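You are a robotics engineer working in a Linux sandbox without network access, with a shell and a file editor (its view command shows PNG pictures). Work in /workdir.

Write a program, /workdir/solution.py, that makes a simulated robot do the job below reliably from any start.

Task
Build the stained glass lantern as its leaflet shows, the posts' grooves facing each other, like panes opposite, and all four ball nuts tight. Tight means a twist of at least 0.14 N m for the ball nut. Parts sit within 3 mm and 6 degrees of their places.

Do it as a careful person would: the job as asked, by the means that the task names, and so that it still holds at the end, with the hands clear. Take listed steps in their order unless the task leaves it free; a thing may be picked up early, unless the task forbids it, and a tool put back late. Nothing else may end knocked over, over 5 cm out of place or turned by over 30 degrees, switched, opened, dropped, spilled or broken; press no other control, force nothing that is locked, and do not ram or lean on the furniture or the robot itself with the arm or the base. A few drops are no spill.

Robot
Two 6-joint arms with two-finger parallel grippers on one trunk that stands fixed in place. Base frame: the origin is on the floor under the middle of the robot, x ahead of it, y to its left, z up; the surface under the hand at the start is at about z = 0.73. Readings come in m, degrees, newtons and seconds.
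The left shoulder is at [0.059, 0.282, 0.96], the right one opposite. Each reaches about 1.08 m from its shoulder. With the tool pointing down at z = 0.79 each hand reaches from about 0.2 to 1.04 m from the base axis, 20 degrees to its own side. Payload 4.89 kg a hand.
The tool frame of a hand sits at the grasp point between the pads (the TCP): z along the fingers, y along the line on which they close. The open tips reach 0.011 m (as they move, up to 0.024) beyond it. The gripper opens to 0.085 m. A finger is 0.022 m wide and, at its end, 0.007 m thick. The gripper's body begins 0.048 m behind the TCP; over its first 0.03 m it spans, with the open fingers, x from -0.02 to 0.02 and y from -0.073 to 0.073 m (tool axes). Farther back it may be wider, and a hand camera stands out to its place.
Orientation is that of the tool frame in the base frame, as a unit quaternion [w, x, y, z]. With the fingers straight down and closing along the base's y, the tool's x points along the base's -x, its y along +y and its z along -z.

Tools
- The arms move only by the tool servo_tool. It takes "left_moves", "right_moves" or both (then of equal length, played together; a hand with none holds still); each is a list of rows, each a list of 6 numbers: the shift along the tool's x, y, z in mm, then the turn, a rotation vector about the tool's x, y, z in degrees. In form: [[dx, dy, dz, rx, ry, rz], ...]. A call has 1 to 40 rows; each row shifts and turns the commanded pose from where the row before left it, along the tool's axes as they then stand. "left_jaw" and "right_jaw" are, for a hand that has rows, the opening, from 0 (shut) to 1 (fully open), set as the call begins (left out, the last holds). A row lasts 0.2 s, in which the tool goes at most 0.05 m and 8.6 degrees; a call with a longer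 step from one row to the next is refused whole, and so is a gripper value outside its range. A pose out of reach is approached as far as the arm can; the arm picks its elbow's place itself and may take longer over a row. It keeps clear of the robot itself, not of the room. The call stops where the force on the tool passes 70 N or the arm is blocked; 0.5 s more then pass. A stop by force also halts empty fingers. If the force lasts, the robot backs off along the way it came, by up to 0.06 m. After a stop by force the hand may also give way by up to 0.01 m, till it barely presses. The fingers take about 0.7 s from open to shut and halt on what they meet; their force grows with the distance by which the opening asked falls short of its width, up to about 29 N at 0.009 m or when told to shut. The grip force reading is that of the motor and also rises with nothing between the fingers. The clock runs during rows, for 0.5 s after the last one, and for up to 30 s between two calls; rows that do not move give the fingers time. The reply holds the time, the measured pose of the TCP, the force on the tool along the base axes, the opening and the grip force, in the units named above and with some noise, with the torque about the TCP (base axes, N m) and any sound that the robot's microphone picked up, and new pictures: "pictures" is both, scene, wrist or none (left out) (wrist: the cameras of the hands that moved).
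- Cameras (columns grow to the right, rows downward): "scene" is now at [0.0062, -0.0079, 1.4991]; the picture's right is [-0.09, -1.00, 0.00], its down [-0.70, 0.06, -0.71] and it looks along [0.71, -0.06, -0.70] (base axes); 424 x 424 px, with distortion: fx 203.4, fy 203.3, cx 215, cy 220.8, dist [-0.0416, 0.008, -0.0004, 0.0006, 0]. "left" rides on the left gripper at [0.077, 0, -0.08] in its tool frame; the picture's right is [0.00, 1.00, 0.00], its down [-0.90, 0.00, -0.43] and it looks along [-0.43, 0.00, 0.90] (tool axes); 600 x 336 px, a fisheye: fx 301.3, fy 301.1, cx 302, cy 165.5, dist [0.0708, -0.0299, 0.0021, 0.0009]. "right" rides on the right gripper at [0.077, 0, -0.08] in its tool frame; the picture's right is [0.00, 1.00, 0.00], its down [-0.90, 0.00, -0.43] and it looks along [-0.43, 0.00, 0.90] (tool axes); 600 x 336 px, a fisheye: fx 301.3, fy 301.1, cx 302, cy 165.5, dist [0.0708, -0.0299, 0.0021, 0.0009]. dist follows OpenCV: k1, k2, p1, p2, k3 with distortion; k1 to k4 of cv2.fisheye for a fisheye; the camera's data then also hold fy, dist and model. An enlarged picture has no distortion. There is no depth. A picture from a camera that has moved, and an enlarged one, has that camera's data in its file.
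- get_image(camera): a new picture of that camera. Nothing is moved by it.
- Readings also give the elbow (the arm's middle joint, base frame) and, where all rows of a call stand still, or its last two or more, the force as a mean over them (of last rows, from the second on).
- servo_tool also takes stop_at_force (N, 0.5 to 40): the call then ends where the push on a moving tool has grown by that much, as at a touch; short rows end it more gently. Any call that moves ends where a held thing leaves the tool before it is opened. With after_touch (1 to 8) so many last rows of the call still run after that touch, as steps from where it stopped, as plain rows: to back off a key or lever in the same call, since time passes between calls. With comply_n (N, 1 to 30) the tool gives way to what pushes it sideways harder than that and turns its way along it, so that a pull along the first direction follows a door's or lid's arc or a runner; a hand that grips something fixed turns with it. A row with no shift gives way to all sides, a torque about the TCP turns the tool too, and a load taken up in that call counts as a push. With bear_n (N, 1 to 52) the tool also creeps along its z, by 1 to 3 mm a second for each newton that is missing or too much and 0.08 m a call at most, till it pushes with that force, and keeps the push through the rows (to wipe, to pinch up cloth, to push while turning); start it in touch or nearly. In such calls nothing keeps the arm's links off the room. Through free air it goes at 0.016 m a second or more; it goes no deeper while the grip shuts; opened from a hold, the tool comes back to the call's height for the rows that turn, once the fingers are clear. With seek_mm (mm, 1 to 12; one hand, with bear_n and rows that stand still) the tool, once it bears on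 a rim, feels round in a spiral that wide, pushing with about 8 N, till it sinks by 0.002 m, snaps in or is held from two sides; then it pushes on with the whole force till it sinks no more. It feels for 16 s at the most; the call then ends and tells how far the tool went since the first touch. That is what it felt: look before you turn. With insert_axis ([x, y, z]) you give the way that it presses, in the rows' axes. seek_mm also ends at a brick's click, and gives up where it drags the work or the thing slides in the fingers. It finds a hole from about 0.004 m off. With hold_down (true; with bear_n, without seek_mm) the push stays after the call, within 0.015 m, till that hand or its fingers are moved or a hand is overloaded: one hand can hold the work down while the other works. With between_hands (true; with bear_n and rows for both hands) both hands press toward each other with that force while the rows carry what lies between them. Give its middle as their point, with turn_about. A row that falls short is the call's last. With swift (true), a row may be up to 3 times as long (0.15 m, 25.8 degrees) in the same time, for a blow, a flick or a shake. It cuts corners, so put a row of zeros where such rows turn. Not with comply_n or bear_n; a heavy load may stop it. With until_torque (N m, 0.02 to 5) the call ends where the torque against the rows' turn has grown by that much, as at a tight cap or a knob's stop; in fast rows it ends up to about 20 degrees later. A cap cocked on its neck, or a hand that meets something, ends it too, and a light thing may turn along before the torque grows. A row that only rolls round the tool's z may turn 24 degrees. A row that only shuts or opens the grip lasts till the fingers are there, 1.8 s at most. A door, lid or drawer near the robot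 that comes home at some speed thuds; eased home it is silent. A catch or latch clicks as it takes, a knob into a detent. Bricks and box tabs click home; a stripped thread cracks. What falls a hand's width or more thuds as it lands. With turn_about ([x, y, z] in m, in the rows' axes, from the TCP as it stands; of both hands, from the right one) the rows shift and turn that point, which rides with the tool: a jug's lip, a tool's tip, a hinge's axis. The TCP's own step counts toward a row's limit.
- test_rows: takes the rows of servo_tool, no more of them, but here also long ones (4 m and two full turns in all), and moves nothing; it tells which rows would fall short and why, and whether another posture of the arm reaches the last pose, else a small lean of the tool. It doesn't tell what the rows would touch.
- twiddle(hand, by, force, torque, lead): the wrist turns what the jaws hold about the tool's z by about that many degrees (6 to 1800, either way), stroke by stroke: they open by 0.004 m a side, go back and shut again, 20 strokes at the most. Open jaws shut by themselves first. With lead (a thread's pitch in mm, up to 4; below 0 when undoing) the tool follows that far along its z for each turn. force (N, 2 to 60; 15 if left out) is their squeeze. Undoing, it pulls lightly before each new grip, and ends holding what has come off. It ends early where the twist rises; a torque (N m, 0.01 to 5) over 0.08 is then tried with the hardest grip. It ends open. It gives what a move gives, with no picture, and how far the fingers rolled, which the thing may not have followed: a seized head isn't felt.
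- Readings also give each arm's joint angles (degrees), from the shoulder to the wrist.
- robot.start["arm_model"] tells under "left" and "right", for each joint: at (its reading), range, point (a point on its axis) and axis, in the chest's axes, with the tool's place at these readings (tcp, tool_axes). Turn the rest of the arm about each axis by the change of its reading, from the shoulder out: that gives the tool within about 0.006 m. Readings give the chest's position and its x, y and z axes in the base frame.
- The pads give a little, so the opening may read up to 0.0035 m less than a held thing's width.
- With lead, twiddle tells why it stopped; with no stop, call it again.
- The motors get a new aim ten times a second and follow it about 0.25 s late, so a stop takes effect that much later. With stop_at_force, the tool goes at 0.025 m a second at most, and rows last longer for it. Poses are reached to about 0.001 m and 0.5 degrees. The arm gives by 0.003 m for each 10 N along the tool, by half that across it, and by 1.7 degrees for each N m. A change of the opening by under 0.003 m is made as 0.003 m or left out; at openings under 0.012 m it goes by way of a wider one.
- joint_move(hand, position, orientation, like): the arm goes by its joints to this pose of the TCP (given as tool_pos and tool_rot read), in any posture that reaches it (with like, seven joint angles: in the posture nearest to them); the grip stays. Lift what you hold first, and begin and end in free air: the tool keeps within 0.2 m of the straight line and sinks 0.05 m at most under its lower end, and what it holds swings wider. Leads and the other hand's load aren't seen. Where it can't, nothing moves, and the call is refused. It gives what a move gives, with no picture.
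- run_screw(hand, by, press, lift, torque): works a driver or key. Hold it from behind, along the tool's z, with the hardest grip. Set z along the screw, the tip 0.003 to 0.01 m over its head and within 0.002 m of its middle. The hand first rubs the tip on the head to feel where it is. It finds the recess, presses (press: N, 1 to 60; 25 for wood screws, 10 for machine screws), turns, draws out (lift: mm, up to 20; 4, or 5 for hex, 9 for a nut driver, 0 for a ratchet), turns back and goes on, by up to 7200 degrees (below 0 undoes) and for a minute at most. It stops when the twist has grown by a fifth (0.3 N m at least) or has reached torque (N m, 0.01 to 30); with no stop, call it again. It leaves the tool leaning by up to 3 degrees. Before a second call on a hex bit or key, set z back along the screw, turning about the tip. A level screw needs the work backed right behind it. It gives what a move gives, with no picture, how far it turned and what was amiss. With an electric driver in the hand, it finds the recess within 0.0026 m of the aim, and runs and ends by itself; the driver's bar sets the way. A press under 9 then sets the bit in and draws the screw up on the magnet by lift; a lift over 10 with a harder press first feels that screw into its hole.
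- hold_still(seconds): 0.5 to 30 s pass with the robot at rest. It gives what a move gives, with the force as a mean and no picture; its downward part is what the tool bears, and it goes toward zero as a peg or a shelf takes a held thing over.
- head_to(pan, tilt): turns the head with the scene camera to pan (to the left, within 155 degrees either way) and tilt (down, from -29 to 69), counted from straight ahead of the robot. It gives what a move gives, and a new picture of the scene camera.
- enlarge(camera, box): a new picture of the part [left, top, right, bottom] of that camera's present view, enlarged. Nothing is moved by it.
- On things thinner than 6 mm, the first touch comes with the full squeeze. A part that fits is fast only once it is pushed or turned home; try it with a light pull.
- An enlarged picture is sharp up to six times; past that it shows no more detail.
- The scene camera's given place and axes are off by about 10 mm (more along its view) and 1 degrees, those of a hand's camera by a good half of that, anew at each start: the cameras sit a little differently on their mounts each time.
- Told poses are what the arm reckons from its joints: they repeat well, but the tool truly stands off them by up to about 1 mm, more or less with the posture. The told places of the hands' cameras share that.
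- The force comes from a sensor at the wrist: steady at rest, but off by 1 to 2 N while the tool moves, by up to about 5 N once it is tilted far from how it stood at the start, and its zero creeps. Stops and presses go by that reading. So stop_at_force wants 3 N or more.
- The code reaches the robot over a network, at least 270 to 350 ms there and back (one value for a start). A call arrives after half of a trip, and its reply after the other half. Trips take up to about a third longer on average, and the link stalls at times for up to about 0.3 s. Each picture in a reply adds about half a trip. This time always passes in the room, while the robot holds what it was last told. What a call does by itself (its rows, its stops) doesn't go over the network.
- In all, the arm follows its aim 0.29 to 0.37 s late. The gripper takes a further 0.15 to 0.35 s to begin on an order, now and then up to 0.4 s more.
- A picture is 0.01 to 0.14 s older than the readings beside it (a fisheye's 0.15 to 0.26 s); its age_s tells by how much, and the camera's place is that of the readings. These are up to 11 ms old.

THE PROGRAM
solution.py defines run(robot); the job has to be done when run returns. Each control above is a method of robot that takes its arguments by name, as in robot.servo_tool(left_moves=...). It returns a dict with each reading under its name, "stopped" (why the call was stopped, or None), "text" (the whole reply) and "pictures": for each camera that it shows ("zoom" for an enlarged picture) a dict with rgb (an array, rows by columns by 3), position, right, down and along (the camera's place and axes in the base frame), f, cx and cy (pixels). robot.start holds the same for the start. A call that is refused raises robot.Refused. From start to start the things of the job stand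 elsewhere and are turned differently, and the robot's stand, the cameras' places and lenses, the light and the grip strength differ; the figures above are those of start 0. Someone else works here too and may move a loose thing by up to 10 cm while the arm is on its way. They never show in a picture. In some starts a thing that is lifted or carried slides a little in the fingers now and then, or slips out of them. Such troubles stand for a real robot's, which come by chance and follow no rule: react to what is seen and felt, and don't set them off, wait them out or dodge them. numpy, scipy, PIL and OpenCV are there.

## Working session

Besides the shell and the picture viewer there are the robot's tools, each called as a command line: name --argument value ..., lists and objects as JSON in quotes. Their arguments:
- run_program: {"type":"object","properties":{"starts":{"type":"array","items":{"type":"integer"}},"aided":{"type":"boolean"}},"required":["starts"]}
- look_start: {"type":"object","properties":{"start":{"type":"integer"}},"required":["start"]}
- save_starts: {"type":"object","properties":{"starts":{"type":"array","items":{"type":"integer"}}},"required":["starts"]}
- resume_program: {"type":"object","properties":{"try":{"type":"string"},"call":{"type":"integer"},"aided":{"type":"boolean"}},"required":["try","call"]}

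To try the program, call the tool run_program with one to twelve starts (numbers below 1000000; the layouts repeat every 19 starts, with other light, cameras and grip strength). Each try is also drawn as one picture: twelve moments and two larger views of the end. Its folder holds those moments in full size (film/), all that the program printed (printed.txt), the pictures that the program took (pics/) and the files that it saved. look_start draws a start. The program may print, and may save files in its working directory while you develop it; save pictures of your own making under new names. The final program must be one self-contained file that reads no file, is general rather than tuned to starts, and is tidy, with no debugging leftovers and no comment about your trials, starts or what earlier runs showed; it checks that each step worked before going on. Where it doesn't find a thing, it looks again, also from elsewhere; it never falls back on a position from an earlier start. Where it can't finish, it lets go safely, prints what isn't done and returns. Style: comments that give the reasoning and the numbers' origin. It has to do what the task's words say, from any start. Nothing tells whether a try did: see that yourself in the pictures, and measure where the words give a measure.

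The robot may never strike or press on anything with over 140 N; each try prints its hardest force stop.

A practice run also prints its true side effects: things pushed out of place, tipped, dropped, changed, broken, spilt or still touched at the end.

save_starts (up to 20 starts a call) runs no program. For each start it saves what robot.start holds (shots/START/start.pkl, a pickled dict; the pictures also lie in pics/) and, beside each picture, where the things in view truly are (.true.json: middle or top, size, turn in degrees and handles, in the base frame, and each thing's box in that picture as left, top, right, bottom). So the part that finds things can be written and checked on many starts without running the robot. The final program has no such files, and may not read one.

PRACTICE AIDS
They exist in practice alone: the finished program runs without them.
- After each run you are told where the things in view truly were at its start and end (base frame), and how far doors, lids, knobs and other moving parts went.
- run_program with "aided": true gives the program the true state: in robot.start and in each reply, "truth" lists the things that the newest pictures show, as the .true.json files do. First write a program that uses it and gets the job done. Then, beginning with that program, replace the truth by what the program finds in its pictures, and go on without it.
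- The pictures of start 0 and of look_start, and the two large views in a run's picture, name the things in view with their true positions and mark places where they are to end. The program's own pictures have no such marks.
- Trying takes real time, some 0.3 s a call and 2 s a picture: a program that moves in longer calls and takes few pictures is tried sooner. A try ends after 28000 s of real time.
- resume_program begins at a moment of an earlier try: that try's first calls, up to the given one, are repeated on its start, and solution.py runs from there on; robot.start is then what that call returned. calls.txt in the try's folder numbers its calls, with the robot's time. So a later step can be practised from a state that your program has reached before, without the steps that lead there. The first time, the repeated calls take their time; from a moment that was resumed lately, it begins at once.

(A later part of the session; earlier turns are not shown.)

```bash
cd /workdir; cat src/d_arm.py src/e_hand.py; cat dev/hook.py dev/t7.py dev/q1.py dev/load.py
```

```text
# ---------------------------------------------------------------- room and arm

class Trouble(Exception):
    """A step did not work; the text says why."""


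class Lost(Trouble):
    """What a hand held has left its fingers."""


class Room:
    """What the arms must keep clear of, as named lists of boxes (pose of the middle, half sizes)."""

    def __init__(self):
        self.things, self.lists = {}, {}
        self.put('table', np.eye(4), [(-300, 1700, -1500, 1500, 500, TABLE)])
        self.put('trunk', np.eye(4), [(-165, 165, -520, 520, 580, 820), (-110, 50, -70, 70, 800, 1600)])

    def put(self, name, T, boxes):
        """Boxes are (x0, x1, y0, y1, z0, z1) in the frame T."""
        self.things[name] = [(T @ shift(*np.reshape(b, (3, 2)).mean(1)), np.ptp(np.reshape(b, (3, 2)), axis=1) / 2)
                             for b in boxes]
        self.lists = {}

    def remove(self, name):
        self.put(name, np.eye(4), [])

    def gaps(self, balls, without=()):
        """For each ball, how far it stays from the nearest thing."""
        if without not in self.lists:
            boxes = [b for name, part in self.things.items() for b in part if name not in without]
            self.lists[without] = np.array([b[0] for b in boxes]), np.array([b[1] for b in boxes])
        poses, halves = self.lists[without]
        out = np.abs((balls[None, :, :3] - poses[:, None, :3, 3]) @ poses[:, :3, :3]) - halves[:, None]
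        return (np.linalg.norm(np.maximum(out, 0), axis=2) + np.minimum(out.max(2), 0)).min(0) - balls[:, 3]


def hand_pose(place, yaw, pitch=0.0):
    """Fingers down. At yaw 0 the camera is on the robot's side; pitch above 0 raises the camera."""
    return pose(place, rot(Z * yaw) @ rot(Y * (180 + pitch)))


def moved_balls(T, balls):
    return np.c_[apply(T, balls[:, :3]), balls[:, 3]]


def ball_gap(some, others):
    return (np.linalg.norm(some[:, None, :3] - others[:, :3], axis=2) - some[:, 3:] - others[:, 3]).min()


def between(start, goal, step, turn):
    """Evenly spaced poses after start, up to goal."""
    way, angle = at(goal) - at(start), rotvec(inv(start) @ goal)
    count = max(int(np.ceil(max(norm(way) / step, norm(angle) / turn))), 1)
    return [pose(at(start) + way * k / count, start[:3, :3] @ rot(angle * k / count)) for k in range(1, count)] + [goal]


class Arm:
    """The kinematics of one arm in its usual, elbow-up posture. The lengths are those of arm_model."""
    UPPER, FORE, SIDE, WRIST, HAND = 425.0, 392.0, 133.3, 100.0, 242.0

    def __init__(self, side, start):
        self.sign = 1 if side == 'right' else -1
        self.foot = (np.array(start['chest position']) + start['arm_model'][side]['point'][0]) * 1000

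    def joints(self, T):
        """(heading, shoulder, elbow, wrist pitch, wrist tilt, roll) for a tool pose, or None."""
        z = T[:3, 2]
        wrist = at(T) - self.HAND * z - self.foot
        radius = np.hypot(wrist[0], wrist[1])
        if radius < self.SIDE + 60:
            return None
        turn = heading(wrist) - self.sign * np.degrees(np.arcsin(self.SIDE / radius))
        R = rot(Z * turn)
        across = R[:, 1]
        link = unit(np.cross(z, across))
        end = (wrist - self.WRIST * link) @ R
        cosine = (end[0] ** 2 + end[2] ** 2 - self.UPPER ** 2 - self.FORE ** 2) / (2 * self.UPPER * self.FORE)
        if abs(cosine) > 1:
            return None
        elbow = np.arccos(cosine)
        shoulder = np.arctan2(end[0], end[2]) - np.arctan2(self.FORE * np.sin(elbow), self.UPPER + self.FORE * cosine)
        pitch, tilt = np.arctan2(-link[2], link @ R[:, 0]), np.arcsin(np.clip(z @ across, -1, 1))
        roll = np.arctan2(np.cross(-link, T[:3, 0]) @ z, -link @ T[:3, 0])
        return np.r_[turn, np.degrees([shoulder, elbow, pitch, tilt, roll])]

    def chain(self, q):
        """Tool pose, and the places of the elbow and the three wrist joints."""
        R = rot(Z * q[0])
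        elbow = self.foot + R @ rot(Y * q[1]) @ Z * self.UPPER
        first = elbow + R @ rot(Y * (q[1] + q[2])) @ Z * self.FORE
        second = first + R[:, 1] * self.sign * self.SIDE
        R = R @ rot(Y * q[3])
        third = second + R[:, 0] * self.WRIST
        R = R @ rot(X * q[4]) @ rot(Y * 180) @ rot(Z * q[5])
        return pose(third + R[:, 2] * self.HAND, R), np.array([elbow, first, second, third])

    @staticmethod
    def allowed(q, spare=0):
        """Within the joint ranges of arm_model, and clear of the stretched arm and the wrist's dead point."""
        return (q is not None and -85 < q[1] < 105 and 14 + spare < q[2] < 158 and -55 < q[1] + q[2] - q[3] < 260
                and abs(q[4]) < 68 and abs(q[5]) < 172)

    def balls(self, q):
        """Forearm and wrist as balls. The housing at the forearm's end stands out by 70 mm."""
        elbow, first, second, third = self.chain(q)[1]
        return np.array([(*elbow, 80), *((*(elbow + (first - elbow) * k), 48) for k in (0.3, 0.5, 0.7, 0.85)),
                         (*first, 72), (*(first + second) / 2, 48), (*second, 62), (*third, 62)])



class Hand:
    """One arm with its gripper and camera: readings, pictures and checked moves."""

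    def __init__(self, robot, side, room):
        self.robot, self.side, self.room = robot, side, room
        self.arm = Arm(side, robot.start)
        self.lens = {k: v for k, v in robot.start['pictures'][side].items() if k != 'rgb'}
        self.mount = MOUNT
        self.wood = None                    # the table's colour in this camera
        self.table = TABLE                  # the table's height as this arm reckons
        self.carry()
        self.slips = []                     # the camera's told place less the one that the readings give
        self.parking = hand_pose((320, -self.arm.sign * 340, 1100), 0)
        self.other = None
        self.read(robot.start)
        self.parked = self.balls()

    def read(self, reply):
        w, x, y, z = reply[self.side + '_tool_rot']
        self.pose = pose(np.array(reply[self.side + '_tool_pos']) * 1000, Rotation.from_quat([x, y, z, w]).as_matrix())
        self.force = np.array(reply[self.side + '_force'], float)
        self.torque = np.array(reply[self.side + '_ft_torque'], float)
        self.opening = reply[self.side + '_grip_width'] * 1000
        self.stopped, self.text = reply['stopped'], reply['text']

    def carry(self, part=None):
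        """Notes what the hand holds, in the tool frame: as balls to keep clear, and as a shape that blocks the view."""
        self.load = moved_balls(part.held, part.kind.balls) if part else np.zeros((0, 4))
        self.carried = part.kind.bulk.placed(part.held) if part else NOTHING

    # ---- plain moves

    def play(self, poses, opening=None, **options):
        """Runs through these tool poses, one row each; returns why it stopped, or None.
        Rows count from the commanded pose, which lies within a millimetre of the measured one."""
        if opening is not None:
            options[self.side + '_jaw'] = float(np.clip(opening / 85, 0, 1))
        steps = [inv(a) @ b for a, b in zip([self.pose] + poses, poses)]
        rows = [np.round([*at(s), *rotvec(s)], 4).tolist() for s in steps]
        for first in range(0, len(rows), 40):
            self.read(self.robot.servo_tool(**{self.side + '_moves': rows[first:first + 40]}, **options))
            if len(self.load) and 'left the tool' in (self.stopped or ''):
                raise Lost('it slipped out of the fingers')
            if self.stopped:
                break
        return self.stopped

    def line(self, goal, step=35.0, turn=7.0, rest=0, **options):
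        return self.play(between(self.pose, goal, step, turn) + [goal] * rest, **options)

    def rest(self, rows=3, **options):
        return self.play([self.pose] * rows, **options)

    def move(self, way, step=15.0, **options):
        return self.line(shift(*way) @ self.pose, step, **options)

    def settle(self, goal, point=(0, 0, 0), within=0.3, tries=10):
        """Brings a point that rides with the tool to its place; across the tool it counts most.
        The joints stick and then overshoot by some 0.3 mm, so small misses are corrected only in part."""
        for _ in range(tries):
            miss, twist = apply(goal, point) - apply(self.pose, point), rotvec(goal @ inv(self.pose))
            if norm(miss @ goal[:3, :3] * [1, 1, 0.4]) < within and norm(twist) < 0.45:
                break
            pivot = shift(*apply(self.pose, point))
            step = np.r_[miss * max(0.55, 1 - 0.35 / max(norm(miss), 0.1)), twist * (0.8 if norm(twist) > 0.35 else 0)]
            if self.line(pivot @ nudge(step) @ inv(pivot) @ self.pose, 10, rest=2):
                break

    # ---- planned moves

    def balls(self):
        q = self.arm.joints(self.pose)
        return np.vstack([moved_balls(self.pose, hand_balls(self.opening)), self.arm.balls(q)])

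    def clearance(self, T, opening=None, without=(), load=None):
        """The least gap of hand, load and arm at this tool pose; far below zero if it is out of reach."""
        q = self.arm.joints(T)
        if not self.arm.allowed(q):
            return -1e3
        own = moved_balls(T, hand_balls(round(self.opening if opening is None else opening)))
        load = moved_balls(T, self.load if load is None else load)
        links = self.arm.balls(q)
        # The links' places are known less well than the fingers', and the other arm's least.
        return min(self.room.gaps(np.vstack([own, load]), without).min(), self.room.gaps(links).min() - 10,
                   ball_gap(np.vstack([own[-8:], load]), links[:6]),
                   ball_gap(np.vstack([own[-8:], load, links]), self.other.parked) - 25)

    def sweep(self, start, goal):
        """Poses on a straight way, along which the last joint turns evenly and so stays within its range."""
        rolls = [self.arm.joints(T) for T in (start, goal)]
        if any(q is None for q in rolls):
            return None
        axis = np.cross(start[:3, 2], goal[:3, 2])
        swing = unit(axis) * np.degrees(np.arctan2(norm(axis), start[:3, 2] @ goal[:3, 2]))
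        change = rolls[1] - rolls[0]
        count = int(max(norm(at(goal) - at(start)) / 35, (norm(swing) + abs(change[5]) + abs(change[0])) / 8)) + 1
        poses = []
        for k in np.arange(1, count) / count:
            q = self.arm.joints(pose(at(start) * (1 - k) + at(goal) * k, rot(swing * k) @ start[:3, :3]))
            if q is None:
                return None
            poses.append(self.arm.chain(np.r_[q[:5], rolls[0][5] + change[5] * k])[0])
        return poses + [goal]

    def raised(self, T, height):
        """This pose lifted to a height, and drawn toward the shoulder if the arm needs that."""
        T = shift(z=max(height - T[2, 3], 0)) @ T
        for _ in range(30):
            if self.arm.allowed(self.arm.joints(T), 3):
                break
            T = shift(*unit((self.arm.foot - at(T)) * [1, 1, 0]) * 10) @ T
        return T

    def route(self, goal, opening=None, margin=15.0):
        """A clear way to the goal: straight, over the top, or by way of the open space before the robot."""
        start = self.pose
        opening = max(self.opening, opening or 0)
        ends = [min(self.clearance(T, opening), margin) - 1 for T in (start, goal)]
        if ends[1] < -1:
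            return None
        options = [[]]
        for hub in (False, True):
            for height in (850, 900, 950, 1000, 1050, 1100):
                middle = (480, -self.arm.sign * 170, height)
                options.append([self.raised(start, height), *[pose(middle, T) for T in (start, goal) if hub],
                                self.raised(goal, height)])
        for stops in options:
            legs = [self.sweep(a, b) for a, b in zip([start] + stops, stops + [goal])
                    if not np.allclose(a, b, atol=1e-4)]
            if any(leg is None for leg in legs):
                continue
            poses = [start]
            for T in sum(legs, []):
                poses += between(poses[-1], T, 45, 8.4)
            # Over its ends the way may be as tight as they are; it has to open out from there.
            if all(self.clearance(T, opening) >= min(margin, *(gap + 0.1 * norm((at(T) - at(end))[:2])
                                                               for gap, end in zip(ends, (start, goal))))
                   for a, b in zip(poses, poses[1:]) for T in between(a, b, 18, 8.5)):
                return poses[1:] or [goal]
        return None

    def travel(self, goal, opening=None, rest=2):
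        opening = None if len(self.load) else opening
        poses = self.route(goal, opening)
        if poses is None:
            raise Trouble(f'the {self.side} hand has no clear way')
        if self.play(poses + [goal] * rest, opening):
            raise Trouble(f'the {self.side} hand was stopped on its way: {self.stopped}')

    def effort(self, T):
        """A rough count of the rows that it takes to get to a pose."""
        here, there = self.arm.joints(self.pose), self.arm.joints(T)
        return norm(at(T) - at(self.pose)) / 35 + np.abs(there - here)[3:].sum() / 8

    def park(self):
        """Draws the hand back over the near edge of the table, out of the other arm's way."""
        self.travel(self.parking, 85, rest=0)
        self.parked = self.balls()

    # ---- looking

    def viewpoint(self, target, distance, yaw, slant):
        """Tool pose from which the camera sees the target in the free part of its picture, 18 degrees
        from the fingers' direction, along a line that is slant degrees off the vertical."""
        T = hand_pose((0, 0, 0), yaw, 18 - slant)
        return pose(target - apply(T, at(self.mount) + rot(Y * -18) @ Z * distance), T)

    def yaw(self):
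        return heading(-self.pose[:3, 0])

    def look(self, target, distance, yaw, slant, opening, through=None, taken=()):
        """Goes to a free viewpoint as near to the wish as can be. With through (names that do not count)
        nothing may stand in the line of sight; taken are camera poses from which the view has to differ."""
        options = sorted(((abs(turn) / 30 + abs(tip) / 12 + far * 8, distance * (1 + far), yaw + turn, slant + tip)
                          for turn in range(-180, 180, 20) for tip in (0, -12, 12, -24, 24) for far in (0, 0.25, 0.6)))
        for _, *view in options:
            T = self.viewpoint(target, *view)
            ray = at(T @ self.mount) - target
            sight = np.array([(*(target + unit(ray) * d), 9) for d in range(22, 200, 12)])
            if (any(unit(ray) @ unit(at(camera) - target) > np.cos(np.radians(20)) for camera in taken)
                    or through is not None and self.room.gaps(sight, through + ('tray', 'rack')).min() < 0):
                continue
            if self.clearance(T, max(opening, self.opening)) > 18 and self.route(T, opening):
                return self.travel(T, opening, 3)
        raise Trouble(f'the {self.side} hand has no place to look from')

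    def box_round(self, points, margin=1.15):
        """The box of the fisheye picture that holds these points; no enlargement is sharp past six times."""
        seen = apply(inv(self.pose @ self.mount), np.reshape(points, (-1, 3)))
        radius = np.hypot(seen[:, 0], seen[:, 1])
        angle = np.arctan2(radius, seen[:, 2])
        bent = angle * np.polyval(np.r_[self.lens['dist'][::-1], 1], angle ** 2)
        uv = seen[:, :2] * (self.lens['f'] * bent / np.maximum(radius, 1e-6))[:, None] + [self.lens['cx'], self.lens['cy']]
        half = np.clip(np.ptp(uv, axis=0).max() / 2 * margin, 50, 168)
        middle = np.clip((uv.min(0) + uv.max(0)) / 2, half, np.array([600, 336]) - half)
        return [int(round(v)) for v in (*(middle - half), *(middle + half))]

    def picture(self, box):
        picture = Picture(self.robot.enlarge(camera=self.side, box=box)['pictures']['zoom'], self)
        # The camera's told pose is finer than the readings but stands off them by a nearly fixed amount.
        tool = picture.tool
        self.slips.append(np.r_[at(tool) - at(self.pose), rotvec(tool @ inv(self.pose))])
        slip = np.median(self.slips[-9:], axis=0)
        picture.tool = pose(at(tool) - slip[:3], rot(-slip[3:]) @ tool[:3, :3])
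        return picture

    def picture_of(self, points, margin=1.15):
        return self.picture(self.box_round(points, margin))


# ================================================================ development only
import pickle, os, time as _time, sys
np.set_printoptions(precision=2, suppress=True, linewidth=170)
_N = [0]; _LOG = []
def log(*a):
    with open('log.txt', 'a') as f: print(*a, file=f)
def overlay(pic, shape):
    im = (255 * (pic.rgb[..., ::-1] / 255.) ** 0.75).astype(np.uint8).copy()
    uv = edge_points(pic, (shape + pic.cover()).placed(inv(pic.camera)), 5)[3]
    for u, v in uv: cv2.circle(im, (int(round(u * 8)), int(round(v * 8))), 6, (255, 0, 255), -1, cv2.LINE_AA, 3)
    return im
def show(tag, pictures, shape):
    os.makedirs('ov', exist_ok=True)
    for p in pictures:
        cv2.imwrite('ov/%03d_%s.jpg' % (_N[0], tag.replace(' ', '')), overlay(p, shape), [cv2.IMWRITE_JPEG_QUALITY, 88]); _N[0] += 1
def pp(T): return '%s yaw %.2f tilt %.2f' % (at(T), yaw_of(T), tilt_of(T))
class HandStub:
    def __init__(s, h): s.mount, s.wood, s.side, s.table = h.mount, h.wood, h.side, h.table
def _getstate(p):
    d = dict(p.__dict__); d.pop('logs'); d['rgb'] = cv2.imencode('.jpg', p.rgb, [cv2.IMWRITE_JPEG_QUALITY, 98, cv2.IMWRITE_JPEG_SAMPLING_FACTOR, cv2.IMWRITE_JPEG_SAMPLING_FACTOR_444])[1]; d['hand'] = HandStub(p.hand); return d
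def _setstate(p, d):
    p.plain = False; p.__dict__.update(d); p.rgb = cv2.imdecode(p.rgb, 1); p.logs = np.log(cv2.GaussianBlur(p.rgb.astype(np.float32), (0, 0), 0.8) + 25)
def freeze(o):
    """plain data, so that it can be loaded outside of this module"""
    if isinstance(o, Picture): d = _getstate(o); d['hand'] = d['hand'].__dict__; d['own'] = o.own.__dict__; return ('Picture', d)
    if isinstance(o, Shape): return ('Shape', o.__dict__)
    if isinstance(o, Part): return ('Part', {k: v for k, v in o.__dict__.items() if k != 'kind'})
    if isinstance(o, (list, tuple)): return ('list', [freeze(x) for x in o])
    return ('raw', o)
def thaw(t):
    k, d = t
    if k == 'Picture':
        p = Picture.__new__(Picture); h = HandStub.__new__(HandStub); h.__dict__.update(d['hand']); _setstate(p, dict(d, hand=h, own=Shape(**d['own']) if 'own' in d else finger_cover(d['opening']))); return p
    if k == 'Shape': return Shape(**d)
    if k == 'Part': p = Part(d['type'], d['name']); p.__dict__.update(d); return p
    return [thaw(x) for x in d] if k == 'list' else d
def dump(tag, *things):
    os.makedirs('data', exist_ok=True); _LOG.append(tag)
    pickle.dump(freeze(things), open('data/%03d_%s.pkl' % (len(_LOG), tag.replace(' ', '')), 'wb'))
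def _wrap_measure(name):
    f = globals()[name]
    def g(part, pictures, others, *room):
        dump('m_' + part.name, part, pictures, others, *[r.things for r in room]); t = _time.time()
        T, q = f(part, pictures, others, *room)
        log('measure', part.name, pp(T), 'q %.2f' % q, 'moved', at(T) - at(part.pose), '%.1fs' % (_time.time() - t)); show(part.name, pictures, part.kind.shape.placed(T))
        return T, q
    globals()[name] = g
def install():
    for n in ('measure_small', 'measure_post', 'measure_pane'): _wrap_measure(n)
    f0 = fit
    def g(pictures, scene, spread, reaches, start=None, spacing=5):
        x, q = f0(pictures, scene, spread, reaches, start, spacing)
        if len(spread) >= 12: log('calib', x, q); dump('calib', pictures, _B[0].base.pose)
        return x, q
    globals()['fit'] = g
    sp0 = Bench.spot
    def spot(self, part, view):
        r = sp0(self, part, view)
        if part.astray:
            log(' spot', part.name, r and pp(part.pose)); dump('spot_' + part.name, part, view.pictures, view.xs, view.ys, view.free)
            os.makedirs('ov', exist_ok=True)
            for p, fr in zip(view.pictures, view.free):
                im = overlay(p, part.kind.shape.placed(part.pose)) if r else p.rgb[..., ::-1].copy(); im[fr == 0] //= 2
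                cv2.imwrite('ov/%03d_spot.jpg' % _N[0], im); _N[0] += 1
        return r
    Bench.spot = spot
    s0 = Bench.scan
    def scan(self, *a):
        P = s0(self, *a); dump('scan', P); return P
    Bench.scan = scan
    i0 = Bench.__init__
    def init(self, robot): i0(self, robot); _B.append(self)
    Bench.__init__ = init
_B = []
def F(h): return 'F %s T %s open %.1f %s' % (h.force, h.torque * 1000, h.opening, h.stopped or '')
def install2():
    f0 = follow
    def g(part, picture, guess, spread, axes=None, others=None):
        T, q = f0(part, picture, guess, spread, axes, others)
        if axes is None:
            log(' follow', part.name, 'q %.2f' % q, at(T) - at(guess), rotvec(T @ inv(guess))); show('f_' + part.name, [picture], part.kind.shape.placed(T))
            dump('f_' + part.name, part, picture, guess, others)
        return T, q
    globals()['follow'] = g
    m0 = measure_held
    def mh(part, picture):
        dump('h_' + part.name, part, picture)
        H, q = m0(part, picture)
        log(' held', part.name, 'q %.2f' % q, at(H) - at(part.held), rotvec(H @ inv(part.held)), 'open %.1f' % picture.hand.opening); show('h_' + part.name, [picture], part.kind.shape.placed(picture.tool @ H))
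        return H, q
    globals()['measure_held'] = mh
    p0 = fit_pose
    def fp(pictures, shape, guess, *a, **k):
        T, q = p0(pictures, shape, guess, *a, **k)
        if _B and guess is _B[0].base.pose:
            log(' lantern', 'q %.2f' % q, at(T) - at(guess), rotvec(T @ inv(guess))); show('lantern', pictures, shape.placed(T)); dump('lantern', pictures, shape, guess)
        return T, q
    globals()['fit_pose'] = fp
    def trace(cls, name, fmt):
        f = getattr(cls, name)
        def g(self, *a, **k):
            try: r = f(self, *a, **k)
            except Trouble as t: log('!!', name, t); raise
            log(' ' + name, '#%d' % _C[0], fmt(self, r, *a)); return r
        setattr(cls, name, g)
    def off(b, h, p, s): D = inv(b.base.pose @ s) @ h.pose @ p.held; return '%s %s %s' % (at(D), rotvec(D), F(h))
    trace(Builder, 'sink', lambda b, r, h, p, s, z, *a: ('to %.1f ' % z + off(b, h, p, s)).split('stopped')[0] + ('' if r else 'STOP'))
    trace(Builder, 'aim', lambda b, r, h, p, s: off(b, h, p, s))
    trace(Handler, 'close_on', lambda b, r, h, p, G: '%s tool %s held %s %s' % (p.name, pp(h.pose), at(p.held) - at(inv(G.pose)), F(h)))
    trace(Handler, 'shove', lambda b, r, h, p: '%s %s %s' % (r, pp(p.pose), F(h)))
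    trace(Handler, 'lower', lambda b, r, h, p, T: '%s tool %s' % (pp(p.pose), pp(T)))
_C = [0]
class Counted:
    def __init__(s, r): s.r = r; s.start = r.start; s.Refused = r.Refused
    def __getattr__(s, n):
        f = getattr(s.r, n)
        def g(**k): _C[0] += 1; return f(**k)
        return g
def save_state(b, tag):
    os.makedirs('state', exist_ok=True)
    st = dict(calls=_C[0], things=b.room.things, active=b.active.side, parts=[freeze(p) for p in b.parts], pictures=freeze(b.overview.pictures),
              hands={h.side: {k: getattr(h, k) for k in ('mount', 'wood', 'table', 'slips', 'parked', 'lens')} for h in (b.left, b.right)})
    pickle.dump(st, open('state/%s.pkl' % tag.replace(' ', ''), 'wb')); log('== state', tag, 'call', _C[0])
def load_state(cls, robot, path):
    st = pickle.load(open(path, 'rb')); s0 = pickle.load(open('/workdir/shots/%d/start.pkl' % (int(path.split('_start')[1].split('/')[0]) % 19), 'rb'))
    now = robot.start; robot.start = dict(s0, **{k: v for k, v in now.items() if k != 'pictures'}); b = cls(robot); _C[0] = st['calls']
    b.room.things, b.room.lists, b.active = st['things'], {}, getattr(b, st['active'])
    for p, f in zip(b.parts, st['parts']): p.__dict__.update(f[1])
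    for h in (b.left, b.right): h.__dict__.update(st['hands'][h.side])
    P = thaw(st['pictures'])
    for p in P: p.hand = getattr(b, p.hand.side)
    b.overview = Overview(P)
    return b

_run = run
def finish(b):
    try:
        if b.dish.seat is None: b.make_ready()
        for parts in ([b.dish],[b.light],b.posts,b.panes,[b.frame],b.nuts,[b.roof]): b.build_in([p for p in parts if p.seat is None])
        print('done')
    except Trouble as t: log('END',t); print(t)
    b.empty_hand(); b.active.park()
def run(robot):
    install(); install2(); S = int(os.getcwd().split('_start')[-1])
    s0 = Bench.survey
    def survey(b): s0(b); save_state(b, 'survey')
    Bench.survey = survey
    b0 = Builder.build_in
    def build_in(b, parts):
        if S in EXPERIMENTS: EXPERIMENTS[S](b, parts)
        b0(b, parts)
    Builder.build_in = build_in
    _run(Counted(robot))
def lay_pane(k):
    def f(b, parts):
        if parts is b.panes:
            for p in b.panes: b.locate(b.use(b.left), p)
            log('EXPERIMENT lay pane', b.bring_out(b.left, b.panes[k]))
    return f
EXPERIMENTS = {39: lay_pane(3), 40: lay_pane(0)}
exec(open('/workdir/dev/st.py').read())
def why(h,T,opening,without=(),load=EMPTY):
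    q=h.arm.joints(T)
    if not h.arm.allowed(q): return 'joints %s'%q
    own=moved_balls(T,hand_balls(round(opening))); links=h.arm.balls(q); out=[]
    for name in h.room.things:
        if h.room.things[name] and name not in without:
            rest=tuple(n for n in h.room.things if n!=name)
            out.append((round(h.room.gaps(own,rest).min(),1),name,'hand')); out.append((round(h.room.gaps(links,rest).min()-10,1),name,'links'))
    out.append((round(ball_gap(np.vstack([own[-8:],links]),h.other.parked)-25,1),'other','')) 
    return sorted(out)[:2]
import glob,pickle,sys
for f in sorted(glob.glob('/workdir/src/[a-y]_*.py'))+['/workdir/dev/hook.py']: exec(compile(open(f).read(),f,'exec'))
sys.path.insert(0,'/workdir/dev')
from mont import mont
from truth import truth
def load(f): return thaw(pickle.load(open(f,'rb')))
def bright(im): return (255*(im[...,::-1]/255.)**0.75).astype(np.uint8).copy()
```

```bash
cd /workdir; ls runs | tail -12; grep -n "##### nut" runs/019_start42/log.txt; awk '/##### nut/{c++} c>=1' runs/019_start42/log.txt | grep -v "twiddle\|measure\|follow\|short" | cut -c1-190 | tail -62 | head -50
```

```text
018_start33
018_start35
019_start38
019_start39
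019_start40
019_start41
019_start42
019_start44
019_start46
019_start48
019_start52
019_start54
212:##### nut 1
258:##### nut 1
305:##### nut 2
320:##### nut 2
335:##### nut 3
356:##### nut 3
371:##### nut 4
392:##### nut 4
407:##### nut 1
420:##### nut 1
431:##### nut 2
445:##### nut 2
460:##### nut 3
475:##### nut 3
490:##### nut 4
505:##### nut 4
520:##### nut 1
532:##### nut 1
543:##### nut 2
557:##### nut 2
572:##### nut 3
587:##### nut 3
602:##### nut 4
617:##### nut 4
632:##### nut 1
 lantern q 0.17 [-14.35  -8.28   0.99] [0.03 0.07 3.26]
 spot base False
 spot base False
 spot base False
 spot base False
 spot base False
TROUBLE nut 2 the base was not found [ 395.5  158.  1059.4] yaw -179.64 tilt 161.81
##### nut 3
 lower #1944 [333.44  56.88 730.38] yaw 99.93 tilt 0.28 tool [333.68  56.07 757.12] yaw -170.06 tilt 179.50
 close_on #1954 nut 3 tool [334.4 -38.6 755.9] yaw 93.24 tilt 179.64 held [-0.04  0.   -0.02] F [ 0.8 -0.5  0.3] T [ 80. 150.  10.] open 20.1 
 held nut 3 q 0.81 [-0.99  0.    0.6 ] [-0.51  0.13 -0.08] open 20.1
 lantern q 0.21 [-2.31  1.42  0.32] [-0.07  0.02  1.5 ]
 lantern q 0.26 [-14.91 -19.15  -1.05] [ 0.09 -0.13  2.57]
 spot base False
 spot base False
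 spot base False
 spot base False
 spot base False
TROUBLE nut 3 the base was not found [ 396.   159.1 1059.5] yaw 179.61 tilt 162.05
##### nut 3
 lower #2006 [334.47 -38.37 729.58] yaw 80.44 tilt 0.41 tool [332.71 -39.53 758.02] yaw 169.92 tilt 179.48
 close_on #2020 nut 3 tool [333.7 -37.5 755.7] yaw -88.87 tilt 179.89 held [ 0.56  0.   -0.04] F [ 0.4 -0.8  0.5] T [110.  70. -10.] open 19.5 
 held nut 3 q 0.71 [-0.44 -0.02 -0.38] [-0.18 -0.62  0.01] open 19.5
 lantern q 0.20 [-2.51  2.7   0.11] [-0.   -0.07  1.56]
 lantern q 0.26 [-15.11 -19.48  -1.29] [ 0.03 -0.07  2.54]
 spot base False
 spot base False
 spot base False
 spot base False
 spot base False
TROUBLE nut 3 the base was not found [ 394.7  158.8 1059.6] yaw -179.69 tilt 162.05
##### nut 4
 lower #2072 [333.56 -40.7  730.58] yaw -100.11 tilt 0.20 tool [333.66 -39.83 757.12] yaw 170.01 tilt 179.35
 close_on #2086 nut 4 tool [407.   79.2 756.1] yaw -95.43 tilt 179.59 held [-0.14  0.    0.13] F [ 0.2 -0.9  0. ] T [130.  50.   0.] open 20.1 
 held nut 4 q 0.71 [-0.39 -0.06 -0.18] [ 0.25 -0.51 -0.05] open 19.5
 lantern q 0.26 [-3.51 -0.52  1.02] [-0.01  0.01  0.27]
 lantern q 0.17 [-13.72  -7.64   0.59] [-0.02 -0.23  2.3 ]
 spot base False
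 spot base False
 spot base False
 spot base False
 spot base False
TROUBLE nut 4 the base was not found [ 395.6  159.2 1058.7] yaw 179.74 tilt 162.05
##### nut 4
 lower #2138 [407.18  81.11 730.31] yaw -99.71 tilt 0.29 tool [405.65  80.01 757.19] yaw 169.95 tilt 179.43
 close_on #2148 nut 4 tool [406.9  81.  756.4] yaw -100.87 tilt 179.51 held [ 0.02  0.   -0.05] F [ 0.3 -0.8 -0.1] T [110.  50. -10.] open 20.1 
 held nut 4 q 0.72 [-0.48  0.07  0.57] [ 0.16 -0.53 -0.01] open 20.1
 lantern q 0.23 [-5.15  1.16 -0.91] [0.04 0.04 0.2 ]
 lantern q 0.28 [-12.38 -25.68  -4.62] [-0.24 -0.11 -5.88]
 spot base False
```

```bash
cd /workdir; sed -n 212,304p runs/019_start42/log.txt | cut -c1-170 | grep -v "^ spot\|measure"
```

```text
##### nut 1
 follow nut 1 q 0.78 [-0.1  -0.42  0.62] [-0.04 -0.05 -0.02]
 short 0.5 (20, np.float64(4.6593104401583565), 5) False
 close_on #532 nut 1 tool [ 812.3 -119.   758.2] yaw 147.73 tilt 157.76 held [-0.29  0.    0.6 ] F [ 0.2 -0.5 -0.3] T [  0.  30. -30.] open 20.1 
 held nut 1 q 0.75 [ 0.02  0.   -0.03] [ 0.06 -0.23 -0.15] open 20.1
 lower #539 [431.     8.64 737.4 ] yaw -40.03 tilt 0.21 tool [436.14  -8.9  750.36] yaw 109.60 tilt 112.48
 follow nut 1 q 0.84 [ 0.31  0.29 -0.29] [ 0.1  -0.45 -0.12]
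 short -0.0 (20, 0, 4) False
 close_on #552 nut 1 tool [431.2   9.1 756. ] yaw -159.72 tilt 179.54 held [ 0.34  0.   -0.01] F [0.5 0.3 0.8] T [-50.  60.  10.] open 19.5 
 held nut 1 q 0.78 [-1.86  0.04  2.97] [ 0.36  4.6  -0.08] open 19.5
 lantern q 0.90 [-0.46 -0.1  -0.98] [0.1  0.12 0.08]
 held nut 1 q 0.75 [ 0.11  0.02 -0.14] [ 0.14  0.04 -0.07] open 19.5
 held nut 1 q 0.74 [-0.1  -0.    0.16] [-0.04 -0.03  0.02] open 19.5
 lantern q 0.91 [0.02 0.13 0.02] [ 0.04  0.09 -0.11]
 aim #564 [-0.08 -0.54 16.91] [0.14 0.1  0.25] F [0.4 0.3 0. ] T [-50.  70.   0.] open 19.5 
 sink #570 to 1.0 [ 0.42 -0.39  7.25] [ 0.2  -0.46 -0.25] F [0.  0.3 1.3] T [-70.  10. -10.] open 19.5 STOP
 on_rod [0.29 0.13]
 sink #585 to 1.0 [ 0.26 -1.37  7.62] [-0.34 -0.24 -0.26] F [0.4 0.1 0.9] T [  0.  40. -20.] open 19.5 STOP
 on_rod [-0.1  -0.09]
 sink #596 to 1.0 [1.67 0.38 3.34] [-0.09 -0.27 -0.25] F [ 0.4 -0.3  0.7] T [ 20.  30. -10.] open 19.5 STOP
 on_rod [-3.23 -0.36]
 held nut 1 q 0.74 [-0.03 -0.04  0.68] [ 0.16  4.66 -0.19] open 19.5
 held nut 1 q 0.71 [ 0.   -0.04  0.02] [-0.17  0.1   0.02] open 19.5
 lantern q 0.90 [ 0.01  0.04 -0.01] [-0.01 -0.02 -0.04]
 aim #606 [ 0.11 -0.33 17.35] [-0.06  0.25  0.1 ] F [ 0.1 -0.3 -0.3] T [40. 20. 10.] open 19.5 
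 sink #615 to 1.0 [-0.92  0.33  7.25] [-0.06  0.25  0.1 ] F [1.  0.2 0.7] T [-10. 110. -20.] open 19.5 STOP
 on_rod [0.15 0.02]
 sink #624 to 1.0 [ 0.26 -0.78  7.34] [-0.06  0.25  0.1 ] F [ 0.5 -0.2  0.5] T [10. 80.  0.] open 19.5 STOP
 on_rod [-0.22 -0.38]
 sink #639 to 1.0 [0.28 0.32 7.35] [-0.06  0.25  0.1 ] F [0.9 0.3 0.5] T [-50. 140. -20.] open 19.5 STOP
 on_rod [-0.12  0.21]
 held nut 1 q 0.69 [-0.08  0.02  0.14] [ 0.12  0.01 -0.05] open 19.5
 held nut 1 q 0.75 [ 0.02 -0.02 -0.03] [ 0.01  0.05 -0.04] open 19.5
 lantern q 0.90 [-0.15  0.09  0.06] [-0.   -0.01  0.01]
 aim #649 [ 0.    0.57 17.38] [ 0.24 -0.31  0.11] F [ 0.2 -0.2  0. ] T [ 20.  40. -10.] open 19.5 
 sink #658 to 1.0 [-0.61 -0.34  6.98] [ 0.24 -0.31  0.11] F [0.2 0.3 1. ] T [-20.  20. -20.] open 19.5 STOP
 on_rod [0.08 0.03]
 sink #673 to 1.0 [2.28 0.62 3.88] [ 0.3  -0.21  0.12] F [ 3.1 -1.1  0.3] T [ 10.  50. -10.] open 19.5 STOP
 on_rod [-4.02 -4.04]
 sink #688 to 1.0 [-0.1   1.34  7.22] [-0.12  0.2   0.17] F [ 0.4 -0.3  0.9] T [30. 90.  0.] open 19.5 STOP
 on_rod [-0.6  -0.45]
 held nut 1 q 0.69 [-0.33 -0.02  0.05] [-0.04 -0.24  0.04] open 19.5
!! aim the nut 1 has slid too far in the fingers
TROUBLE nut 1 the nut 1 has slid too far in the fingers [563.2 -19.5 922.9] yaw 105.54 tilt 170.93
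##### nut 1
 lower #700 [406.51  56.97 728.05] yaw -80.36 tilt 0.10 tool [402.45  61.76 760.26] yaw 119.57 tilt 170.79
 follow nut 1 q 0.92 [ 0.41  0.14 -0.07] [ 0.04 -0.38 -0.19]
 short -0.2 (20, 0, 4) False
 close_on #709 nut 1 tool [405.9  59.9 755.8] yaw -149.15 tilt 179.74 held [ 0.19  0.   -0.2 ] F [ 0.6 -0.7  0.9] T [90. 90. 20.] open 19.5 
 held nut 1 q 0.76 [-0.49  0.12 -0.07] [-0.26 -0.52  0.1 ] open 19.5
 lantern q 0.86 [ 0.12  0.11 -0.  ] [-0.06 -0.07  0.21]
 held nut 1 q 0.78 [ 0.16  0.02 -0.16] [-0.05  0.17  0.05] open 19.5
 held nut 1 q 0.76 [-0.03  0.01  0.02] [-0.    0.05 -0.03] open 19.5
 lantern q 0.87 [-0.08 -0.41  0.35] [ 0.01 -0.03 -0.03]
 aim #721 [-0.02 -0.33 16.53] [0.05 0.29 0.05] F [ 0.3 -0.5 -0.1] T [50. 50. 10.] open 19.5 
 sink #732 to 1.0 [-0.16  0.14  5.53] [-0.1  -0.15  0.05] F [0.1 0.  0.9] T [10.  0. 10.] open 19.5 STOP
 on_rod [-3.17 -0.54]
 sink #745 to 1.0 [-1.29 -1.97 11.93] [0.12 0.15 0.21] F [-2.1  2.7 -4.2] T [ 50. 130. -10.] open 19.2 STOP
 sink #757 to 1.0 [-0.2  -0.33 13.43] [0.01 0.18 0.21] F [-3.2  4.  -2.2] T [ 50. 120.  10.] open 19.2 STOP
 held nut 1 q 0.70 [0.53 0.   1.32] [ 0.21  0.57 -0.09] open 19.2
 held nut 1 q 0.68 [0.02 0.06 0.24] [0.03 0.08 0.03] open 19.2
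 lantern q 0.55 [-1.02 -0.78  5.37] [ 0.21  0.07 -0.02]
 aim #764 [-1.38  0.37  9.58] [ 0.14 -0.19  0.28] F [-1.7  1.5 -6.1] T [100. 140. -30.] open 19.2 
 sink #767 to 1.0 [-2.86 -1.78 13.96] [-0.04 -0.01 -0.13] F [-2.3  3.1 -4.1] T [ 60. 160. -10.] open 19.2 STOP
 sink #775 to 1.0 [-1.   -2.01 14.47] [-0.15  0.39 -0.04] F [-1.9  2.5 -4.1] T [100. 180. -10.] open 19.2 STOP
 sink #784 to 1.0 [-0.86 -0.03 15.78] [0.28 0.25 0.12] F [-2.9  3.9 -2.4] T [ 90. 210.  10.] open 19.2 STOP
 held nut 1 q 0.66 [0.11 0.23 1.36] [-0.06  0.04 -0.07] open 19.2
 held nut 1 q 0.70 [-0.4  -0.13  2.37] [ 0.72  7.03 -0.11] open 19.2
 lantern q 0.48 [-0.2  -4.35  0.69] [ 0.   -0.15  0.69]
 aim #791 [ 0.24  0.05 14.75] [-4.02  5.85  0.28] F [-3.4  4.4 -1.5] T [ 80. 150.  20.] open 19.2 
 sink #797 to 1.0 [-2.14 -2.6  16.98] [-0.07  0.13 -0.2 ] F [-2.   2.6 -4.4] T [110. 140. -20.] open 19.2 STOP
 sink #807 to 1.0 [ 0.38 -0.98 18.29] [-0.18  0.17 -0.21] F [-2.   3.  -4.7] T [ 30. 160. -10.] open 19.2 STOP
 sink #814 to 1.0 [-3.31 -1.27 18.49] [ 0.14  0.05 -0.11] F [-2.5  3.1 -4.6] T [ 90. 120.   0.] open 19.2 STOP
 held nut 1 q 0.65 [1.52 0.01 0.45] [ 0.    0.92 -0.23] open 19.2
 held nut 1 q 0.58 [ 0.08 -0.01 -0.04] [-0.16  0.24 -0.02] open 19.2
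 lantern q 0.38 [-2.2  -2.67 -1.47] [-0.05  0.17  0.46]
 aim #821 [-1.21 -1.23 20.02] [-0.32  0.39  0.15] F [-4.4  5.6  1.2] T [150. 250. -20.] open 19.2 
 sink #832 to 1.0 [-1.96 -3.75 19.31] [-0.24  0.26 -0.1 ] F [-2.6  2.9 -4.5] T [120. 130. -30.] open 19.2 STOP
 sink #844 to 1.0 [-0.3  -0.7  20.16] [ 0.11 -0.11  0.15] F [-2.   2.6 -4.3] T [120. 150.   0.] open 19.2 STOP
 sink #851 to 1.0 [-3.63 -2.08 21.24] [ 0.11 -0.11  0.15] F [-2.5  2.4 -4.5] T [140. 120. -20.] open 19.2 STOP
 held nut 1 q 0.63 [0.23 0.02 0.25] [0.05 0.24 0.01] open 19.2
 held nut 1 q 0.59 [-0.08 -0.03  0.14] [-0.1  -0.11  0.01] open 19.2
 lantern q 0.36 [-3.06 -1.01  1.  ] [ 0.08  0.11 -1.01]
 aim #858 [-1.94 -1.14 21.92] [-0.06  0.31  0.15] F [-3.5  4.1 -3.2] T [160. 230. -30.] open 19.2 
 sink #869 to 1.0 [-0.14 -3.28 21.84] [0.09 0.02 0.14] F [-2.7  2.6 -5.2] T [190. 170. -10.] open 19.2 STOP
 sink #876 to 1.0 [-1.87  0.88 23.64] [-0.13  0.09  0.13] F [-3.6  3.8 -2.9] T [150. 190. -30.] open 19.2 STOP
 sink #881 to 1.0 [-2.57 -3.5  24.53] [0.09 0.02 0.14] F [-2.4  2.8 -4.9] T [140. 110.  10.] open 19.5 STOP
 held nut 1 q 0.65 [ 0.41 -0.19  2.19] [ 0.2  10.76 -0.18] open 19.5
!! aim the nut 1 has slid too far in the fingers
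TROUBLE nut 1 the nut 1 has slid too far in the fingers [560.1 -21.9 933. ] yaw 95.75 tilt 171.62
```

```bash
cd /workdir; cat dev/n10.py; python3 dev/n10.py 019 38 41 52 54 48 44 39 40 2>&1 | cut -c1-200 | head -60
```

```text
exec(open('/workdir/dev/load.py').read())
import re
vec=lambda s:[np.array(v.split(),float) for v in re.findall(r'\[([-0-9. e]+)\]',s)]
for s in sys.argv[2:]:
    d=f'runs/{sys.argv[1]}_start{s}'; H=sorted(glob.glob(d+'/data/*_h_nut*'),key=lambda f:int(f.split('/')[-1].split('_')[0])); k=-1; out=[]; seen=set()
    for l in open(d+'/log.txt'):
        if l.startswith(' held nut'): k+=1; dv=vec(l); q=float(l.split()[4])
        if l.startswith('#####'): first=True
        if l.startswith(' sink') and k>=0 and 'to 1.0' in l:
            D=vec(l)[0]; F=vec(l)[2]
            if D[2]<7.3 and first:
                part,pic=load(H[k]); R=part.held[:3,:3]; first=False
                f=pic.tool[:3,:3].T@F
                out.append('held %s turn %.1f entry %s h%.1f'%(np.round(at(part.held)+dv[0],1),rotvec(part.held@inv(part.taken))[1],np.round((R@D)[:2],1),D[2]))
    print(s,*out,sep='\n   ')
38
   held [-0.  -0.2 25.5] turn -0.2 entry [0.6 0. ] h6.5
   held [-0.4 -0.2 25.9] turn -0.3 entry [0.6 0.3] h6.0
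   held [-0.5 -0.2 26.5] turn -0.5 entry [0.5 0.4] h6.3
   held [-0.1 -0.2 25. ] turn -0.4 entry [-0.6  0.1] h6.9
41
   held [-1.4  0.  28.8] turn -0.7 entry [ 1.3 -0.6] h6.8
   held [-0.9  0.1 25.6] turn -0.4 entry [-1.9 -0.5] h5.5
   held [-1.5 -0.  29.1] turn -0.5 entry [-0.2 -0.8] h4.2
   held [-0.3  0.2 26. ] turn -0.3 entry [0.9 0.5] h6.2
   held [-0.6  0.1 26.4] turn -0.4 entry [-0.4 -0.1] h7.2
   held [-0.2  0.1 25.9] turn -0.4 entry [-0.7 -0.6] h6.7
52
   held [-0.4  0.1 25. ] turn -0.4 entry [-0.   0.2] h6.5
   held [-0.4  0.  26.2] turn -0.2 entry [-0.3 -0.2] h5.9
   held [-1.   0.3 26.7] turn 0.0 entry [-1.1  0.9] h4.6
   held [-0.4  0.  26.1] turn -0.3 entry [-0.5  1.1] h5.9
54
   held [-0.6  0.4 25.8] turn -0.4 entry [ 0.6 -0.3] h6.0
   held [-1.   0.4 27.4] turn -0.4 entry [-0.1  0.7] h4.9
   held [-0.3  0.2 26. ] turn -0.5 entry [ 1.  -0.5] h6.5
   held [-0.4  0.3 25.9] turn -0.3 entry [-1.3  0.6] h5.6
48
   held [ 0.  -0.1 25.3] turn -0.2 entry [-0.4  0.3] h5.8
   held [-0.1 -0.1 26. ] turn -0.3 entry [ 0.2 -0.1] h6.2
   held [-0.2 -0.  31.3] turn -0.5 entry [0.3 0.8] h7.1
   held [-0.2  0.  25.4] turn -0.5 entry [-0.5 -0.2] h6.2
44
   held [-0.7 -0.  26.3] turn -0.3 entry [0.1 0.6] h6.4
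   held [-0.1  0.2 26.1] turn -0.3 entry [1. 1.] h6.3
   held [ 0.2  0.2 25.9] turn -0.4 entry [-1.2 -0.5] h6.3
   held [-0.4  0.1 25.4] turn -0.4 entry [-0.3  0.8] h6.6
39
40
```

```bash
cd /workdir; sed -n 1,125p src/f_survey.py
```

```text
# ---------------------------------------------------------------- finding things by their colour

def tints(rgb):
    """Per pixel: log red/green, log green/blue and log green. Shade changes only the last;
    the 45 makes up for the cameras' darkening of dark tones."""
    logs = np.log(cv2.GaussianBlur(rgb.astype(np.float32), (0, 0), 1.2) + 45)
    return np.dstack([logs[..., 0] - logs[..., 1], logs[..., 1] - logs[..., 2], logs[..., 1]])


def table_tint(pictures):
    """The table's colour as one camera sees it: it fills most of the pictures and is yellower than walls and floor."""
    pixels = np.vstack([tints(p.rgb)[::6, ::6, :2].reshape(-1, 2) for p in pictures])
    guess = np.median(pixels[pixels[:, 1] > np.percentile(pixels[:, 1], 45)], axis=0)
    return np.median(pixels[(np.abs(pixels - guess) < (0.06, 0.1)).all(1)], axis=0)


def against_table(picture):
    """The tints less those of the lit table in the same picture, which takes out cast and exposure."""
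    out = tints(picture.rgb) - np.r_[picture.hand.wood, 0].astype(np.float32)
    pixels = out[::4, ::4].reshape(-1, 3)
    wood = pixels[(np.abs(pixels[:, :2]) < (0.06, 0.1)).all(1), 2]
    wood = wood if len(wood) > 0.04 * len(pixels) else pixels[:, 2] - 0.3       # else paper or wall fills it
    out[..., 2] -= np.median(wood[wood > np.percentile(wood, 80) - 0.2])
    return out


def ramp(value, zero, one):
    return np.clip((value - zero) / (one - zero), 0, 1)


# How much a pixel looks like each material. Measured against the table: brass (0.07, 0.6, -0.2), in a
# highlight (0.05, 0.35, 0.4); roof (-0.64, 0.75, 0); base (-0.21, -0.31, -0.6); posts and frame
# (0.12, 0.23, -0.2); wax and paper (-0.12, -0.2, 0.4); ivory glass (-0.08, -0.1, 0.34); boards (0, -0.02, -0.35).
MATERIALS = {
    'brass': lambda a, b, l: ramp(a, -0.15, -0.05) * ramp(b, 0.15, 0.28) * ramp(b - 2.5 * a, 0.08, 0.2),
    'green': lambda a, b, l: ramp(a, -0.15, -0.35) * ramp(b, 0, 0.2),
    'navy': lambda a, b, l: ramp(a, -0.1, -0.16) * ramp(b, -0.15, -0.23) * ramp(l, -0.2, -0.4),
    'beech': lambda a, b, l: ramp(a, 0.04, 0.085) * ramp(b, 0.06, 0.14) * ramp(b - 2.5 * a, 0.25, 0.1),
    'white': lambda a, b, l: ramp(b, -0.08, -0.14) * ramp(l, 0, 0.2),
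    'board': lambda a, b, l: ramp(l, -0.12, -0.25) * ramp(a, -0.14, -0.1),
    'wood': lambda a, b, l: ramp(a + b, -0.24, -0.18) * ramp(l, -0.85, -0.7),
    'glass': lambda a, b, l: np.max([ramp(np.abs(a), 0.08, 0.14), ramp(np.abs(b), 0.12, 0.22), ramp(l, 0.14, 0.26)], axis=0),
    'bare': lambda a, b, l: ramp(np.abs(a), 0.08, 0.06) * ramp(np.abs(b), 0.18, 0.14) * ramp(l, -0.3, -0.24),
}


class Overview:
    """Pictures of the table, laid out flat as maps. Rows run along x and columns along y."""

    def __init__(self, pictures, middle=(680, -150), reach=610, step=2.0):
        self.pictures, self.tints, self.step = pictures, [against_table(p) for p in pictures], step
        self.xs, self.ys = (np.arange(m - reach, m + reach, step) for m in middle[:2])
        self.grid = np.stack(np.meshgrid(self.xs, self.ys, indexing='ij'), -1)
        self.free = [1 - cv2.resize(silhouette(p, apply(inv(p.hand.mount), p.own.vertices), p.own.faces), p.rgb.shape[1::-1])
                     for p in pictures]

    def hide(self, boxes, margin=3.0):
        """Takes no more notice of what these boxes cover in the pictures."""
        for T, half in boxes:
            corners = apply(T, (half + margin) * [(x, y, z) for x, y in CORNERS for z in (-1, 1)])
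            for picture, free in zip(self.pictures, self.free):
                uv = np.clip(picture.project(corners), -3e4, 3e4)
                cv2.fillConvexPoly(free, cv2.convexHull(uv.astype(np.int32)), 0)

    def layer(self, material, height):
        """Map of a material at a height over the table, each spot from the picture that looks
        straightest down on it; and where any picture shows it."""
        points = np.dstack([self.grid, np.full(self.grid.shape[:2], TABLE + height)]).reshape(-1, 3)
        out, nearest = np.zeros(self.grid.shape[:2], np.float32), np.full(self.grid.shape[:2], np.inf)
        for picture, tint, free in zip(self.pictures, self.tints, self.free):
            u, v = picture.project(points).T.reshape(2, *out.shape).astype(np.float32)
            away = np.linalg.norm(self.grid - at(picture.camera)[:2], axis=2)
            use = (cv2.remap(free, u, v, cv2.INTER_NEAREST) > 0) & (away < nearest)
            share = cv2.blur(MATERIALS[material](*cv2.split(tint)), (3, 3))
            out[use], nearest[use] = cv2.remap(share, u, v, cv2.INTER_LINEAR)[use], away[use]
        return out, np.isfinite(nearest)

    def spots(self, material, heights, pattern, size, yaws, least=0.45):
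        """(score, x, y, yaw) of the places where a pattern fits best. pattern(x, y) gives where the
        material has to be and where it must not be; the score is the difference of the two shares."""
        image = np.mean([self.layer(material, h)[0] for h in heights], axis=0)
        span = np.arange(-(size // self.step), size // self.step + 1) * self.step
        local = np.stack(np.meshgrid(span, span, indexing='ij'), -1)
        scores = []
        for yaw in yaws:
            inside, outside = pattern(*np.moveaxis(local @ rot(Z * yaw)[:2, :2], -1, 0))
            kernel = (inside / inside.sum() - outside / outside.sum()).astype(np.float32)
            scores.append(cv2.filter2D(image, -1, kernel, borderType=cv2.BORDER_CONSTANT))
        best, found = cv2.GaussianBlur(np.max(scores, axis=0), (0, 0), 0.7), []
        while best.max() > least:
            i, j = np.unravel_index(best.argmax(), best.shape)
            found.append((float(best[i, j]), *self.grid[i, j], yaws[np.argmax([s[i, j] for s in scores])]))
            best[np.linalg.norm(self.grid - self.grid[i, j], axis=2) < 0.8 * size] = 0
        return found


def discs(inner, gap, outer):
    return lambda x, y: (np.hypot(x, y) < inner, (np.hypot(x, y) > gap) & (np.hypot(x, y) < outer))


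def squares(hole, half, rim, longer=0.0):
    def pattern(x, y):
        m = np.maximum(np.abs(x) - longer, np.abs(y))
        return (m > hole + 2) & (m < half - 2), (m < hole - 2) | ((m > half + 3) & (m < half + rim))
    return pattern


def post_row(x, y):
    away = np.hypot(x, np.abs(np.abs(y) - PITCH) - PITCH / 2)
    return away < 9, (away > 16) & (away < 28)


# For each kind of part: material, heights, pattern, the pattern's radius, the turns to try.
LOOKS = {
    'base': ('navy', [16], squares(-9, 66, 20), 120, range(0, 90, 5)),
    'frame': ('beech', [29], squares(31, 59, 14), 102, range(0, 90, 5)),
    'tray': ('board', [BOARD], squares(-99, 104.5, 45, 30.5), 234, range(0, 180, 3)),
    'roof': ('green', [22], squares(-9, 32, 14), 64, range(0, 90, 8)),
    'light': ('white', [18], discs(16, 27, 36), 36, [0]),
    'dish': ('brass', [12], discs(21, 28, 36), 36, [0]),
    'nut': ('brass', [13], discs(9, 17, 24), 24, [0]),
    'rack': ('beech', [20, 45, 70, 95, 116], post_row, 96, range(-90, 90, 3)),
    'standing post': ('beech', [20, 45, 70, 95, 116], discs(9, 17, 26), 26, [0]),
```

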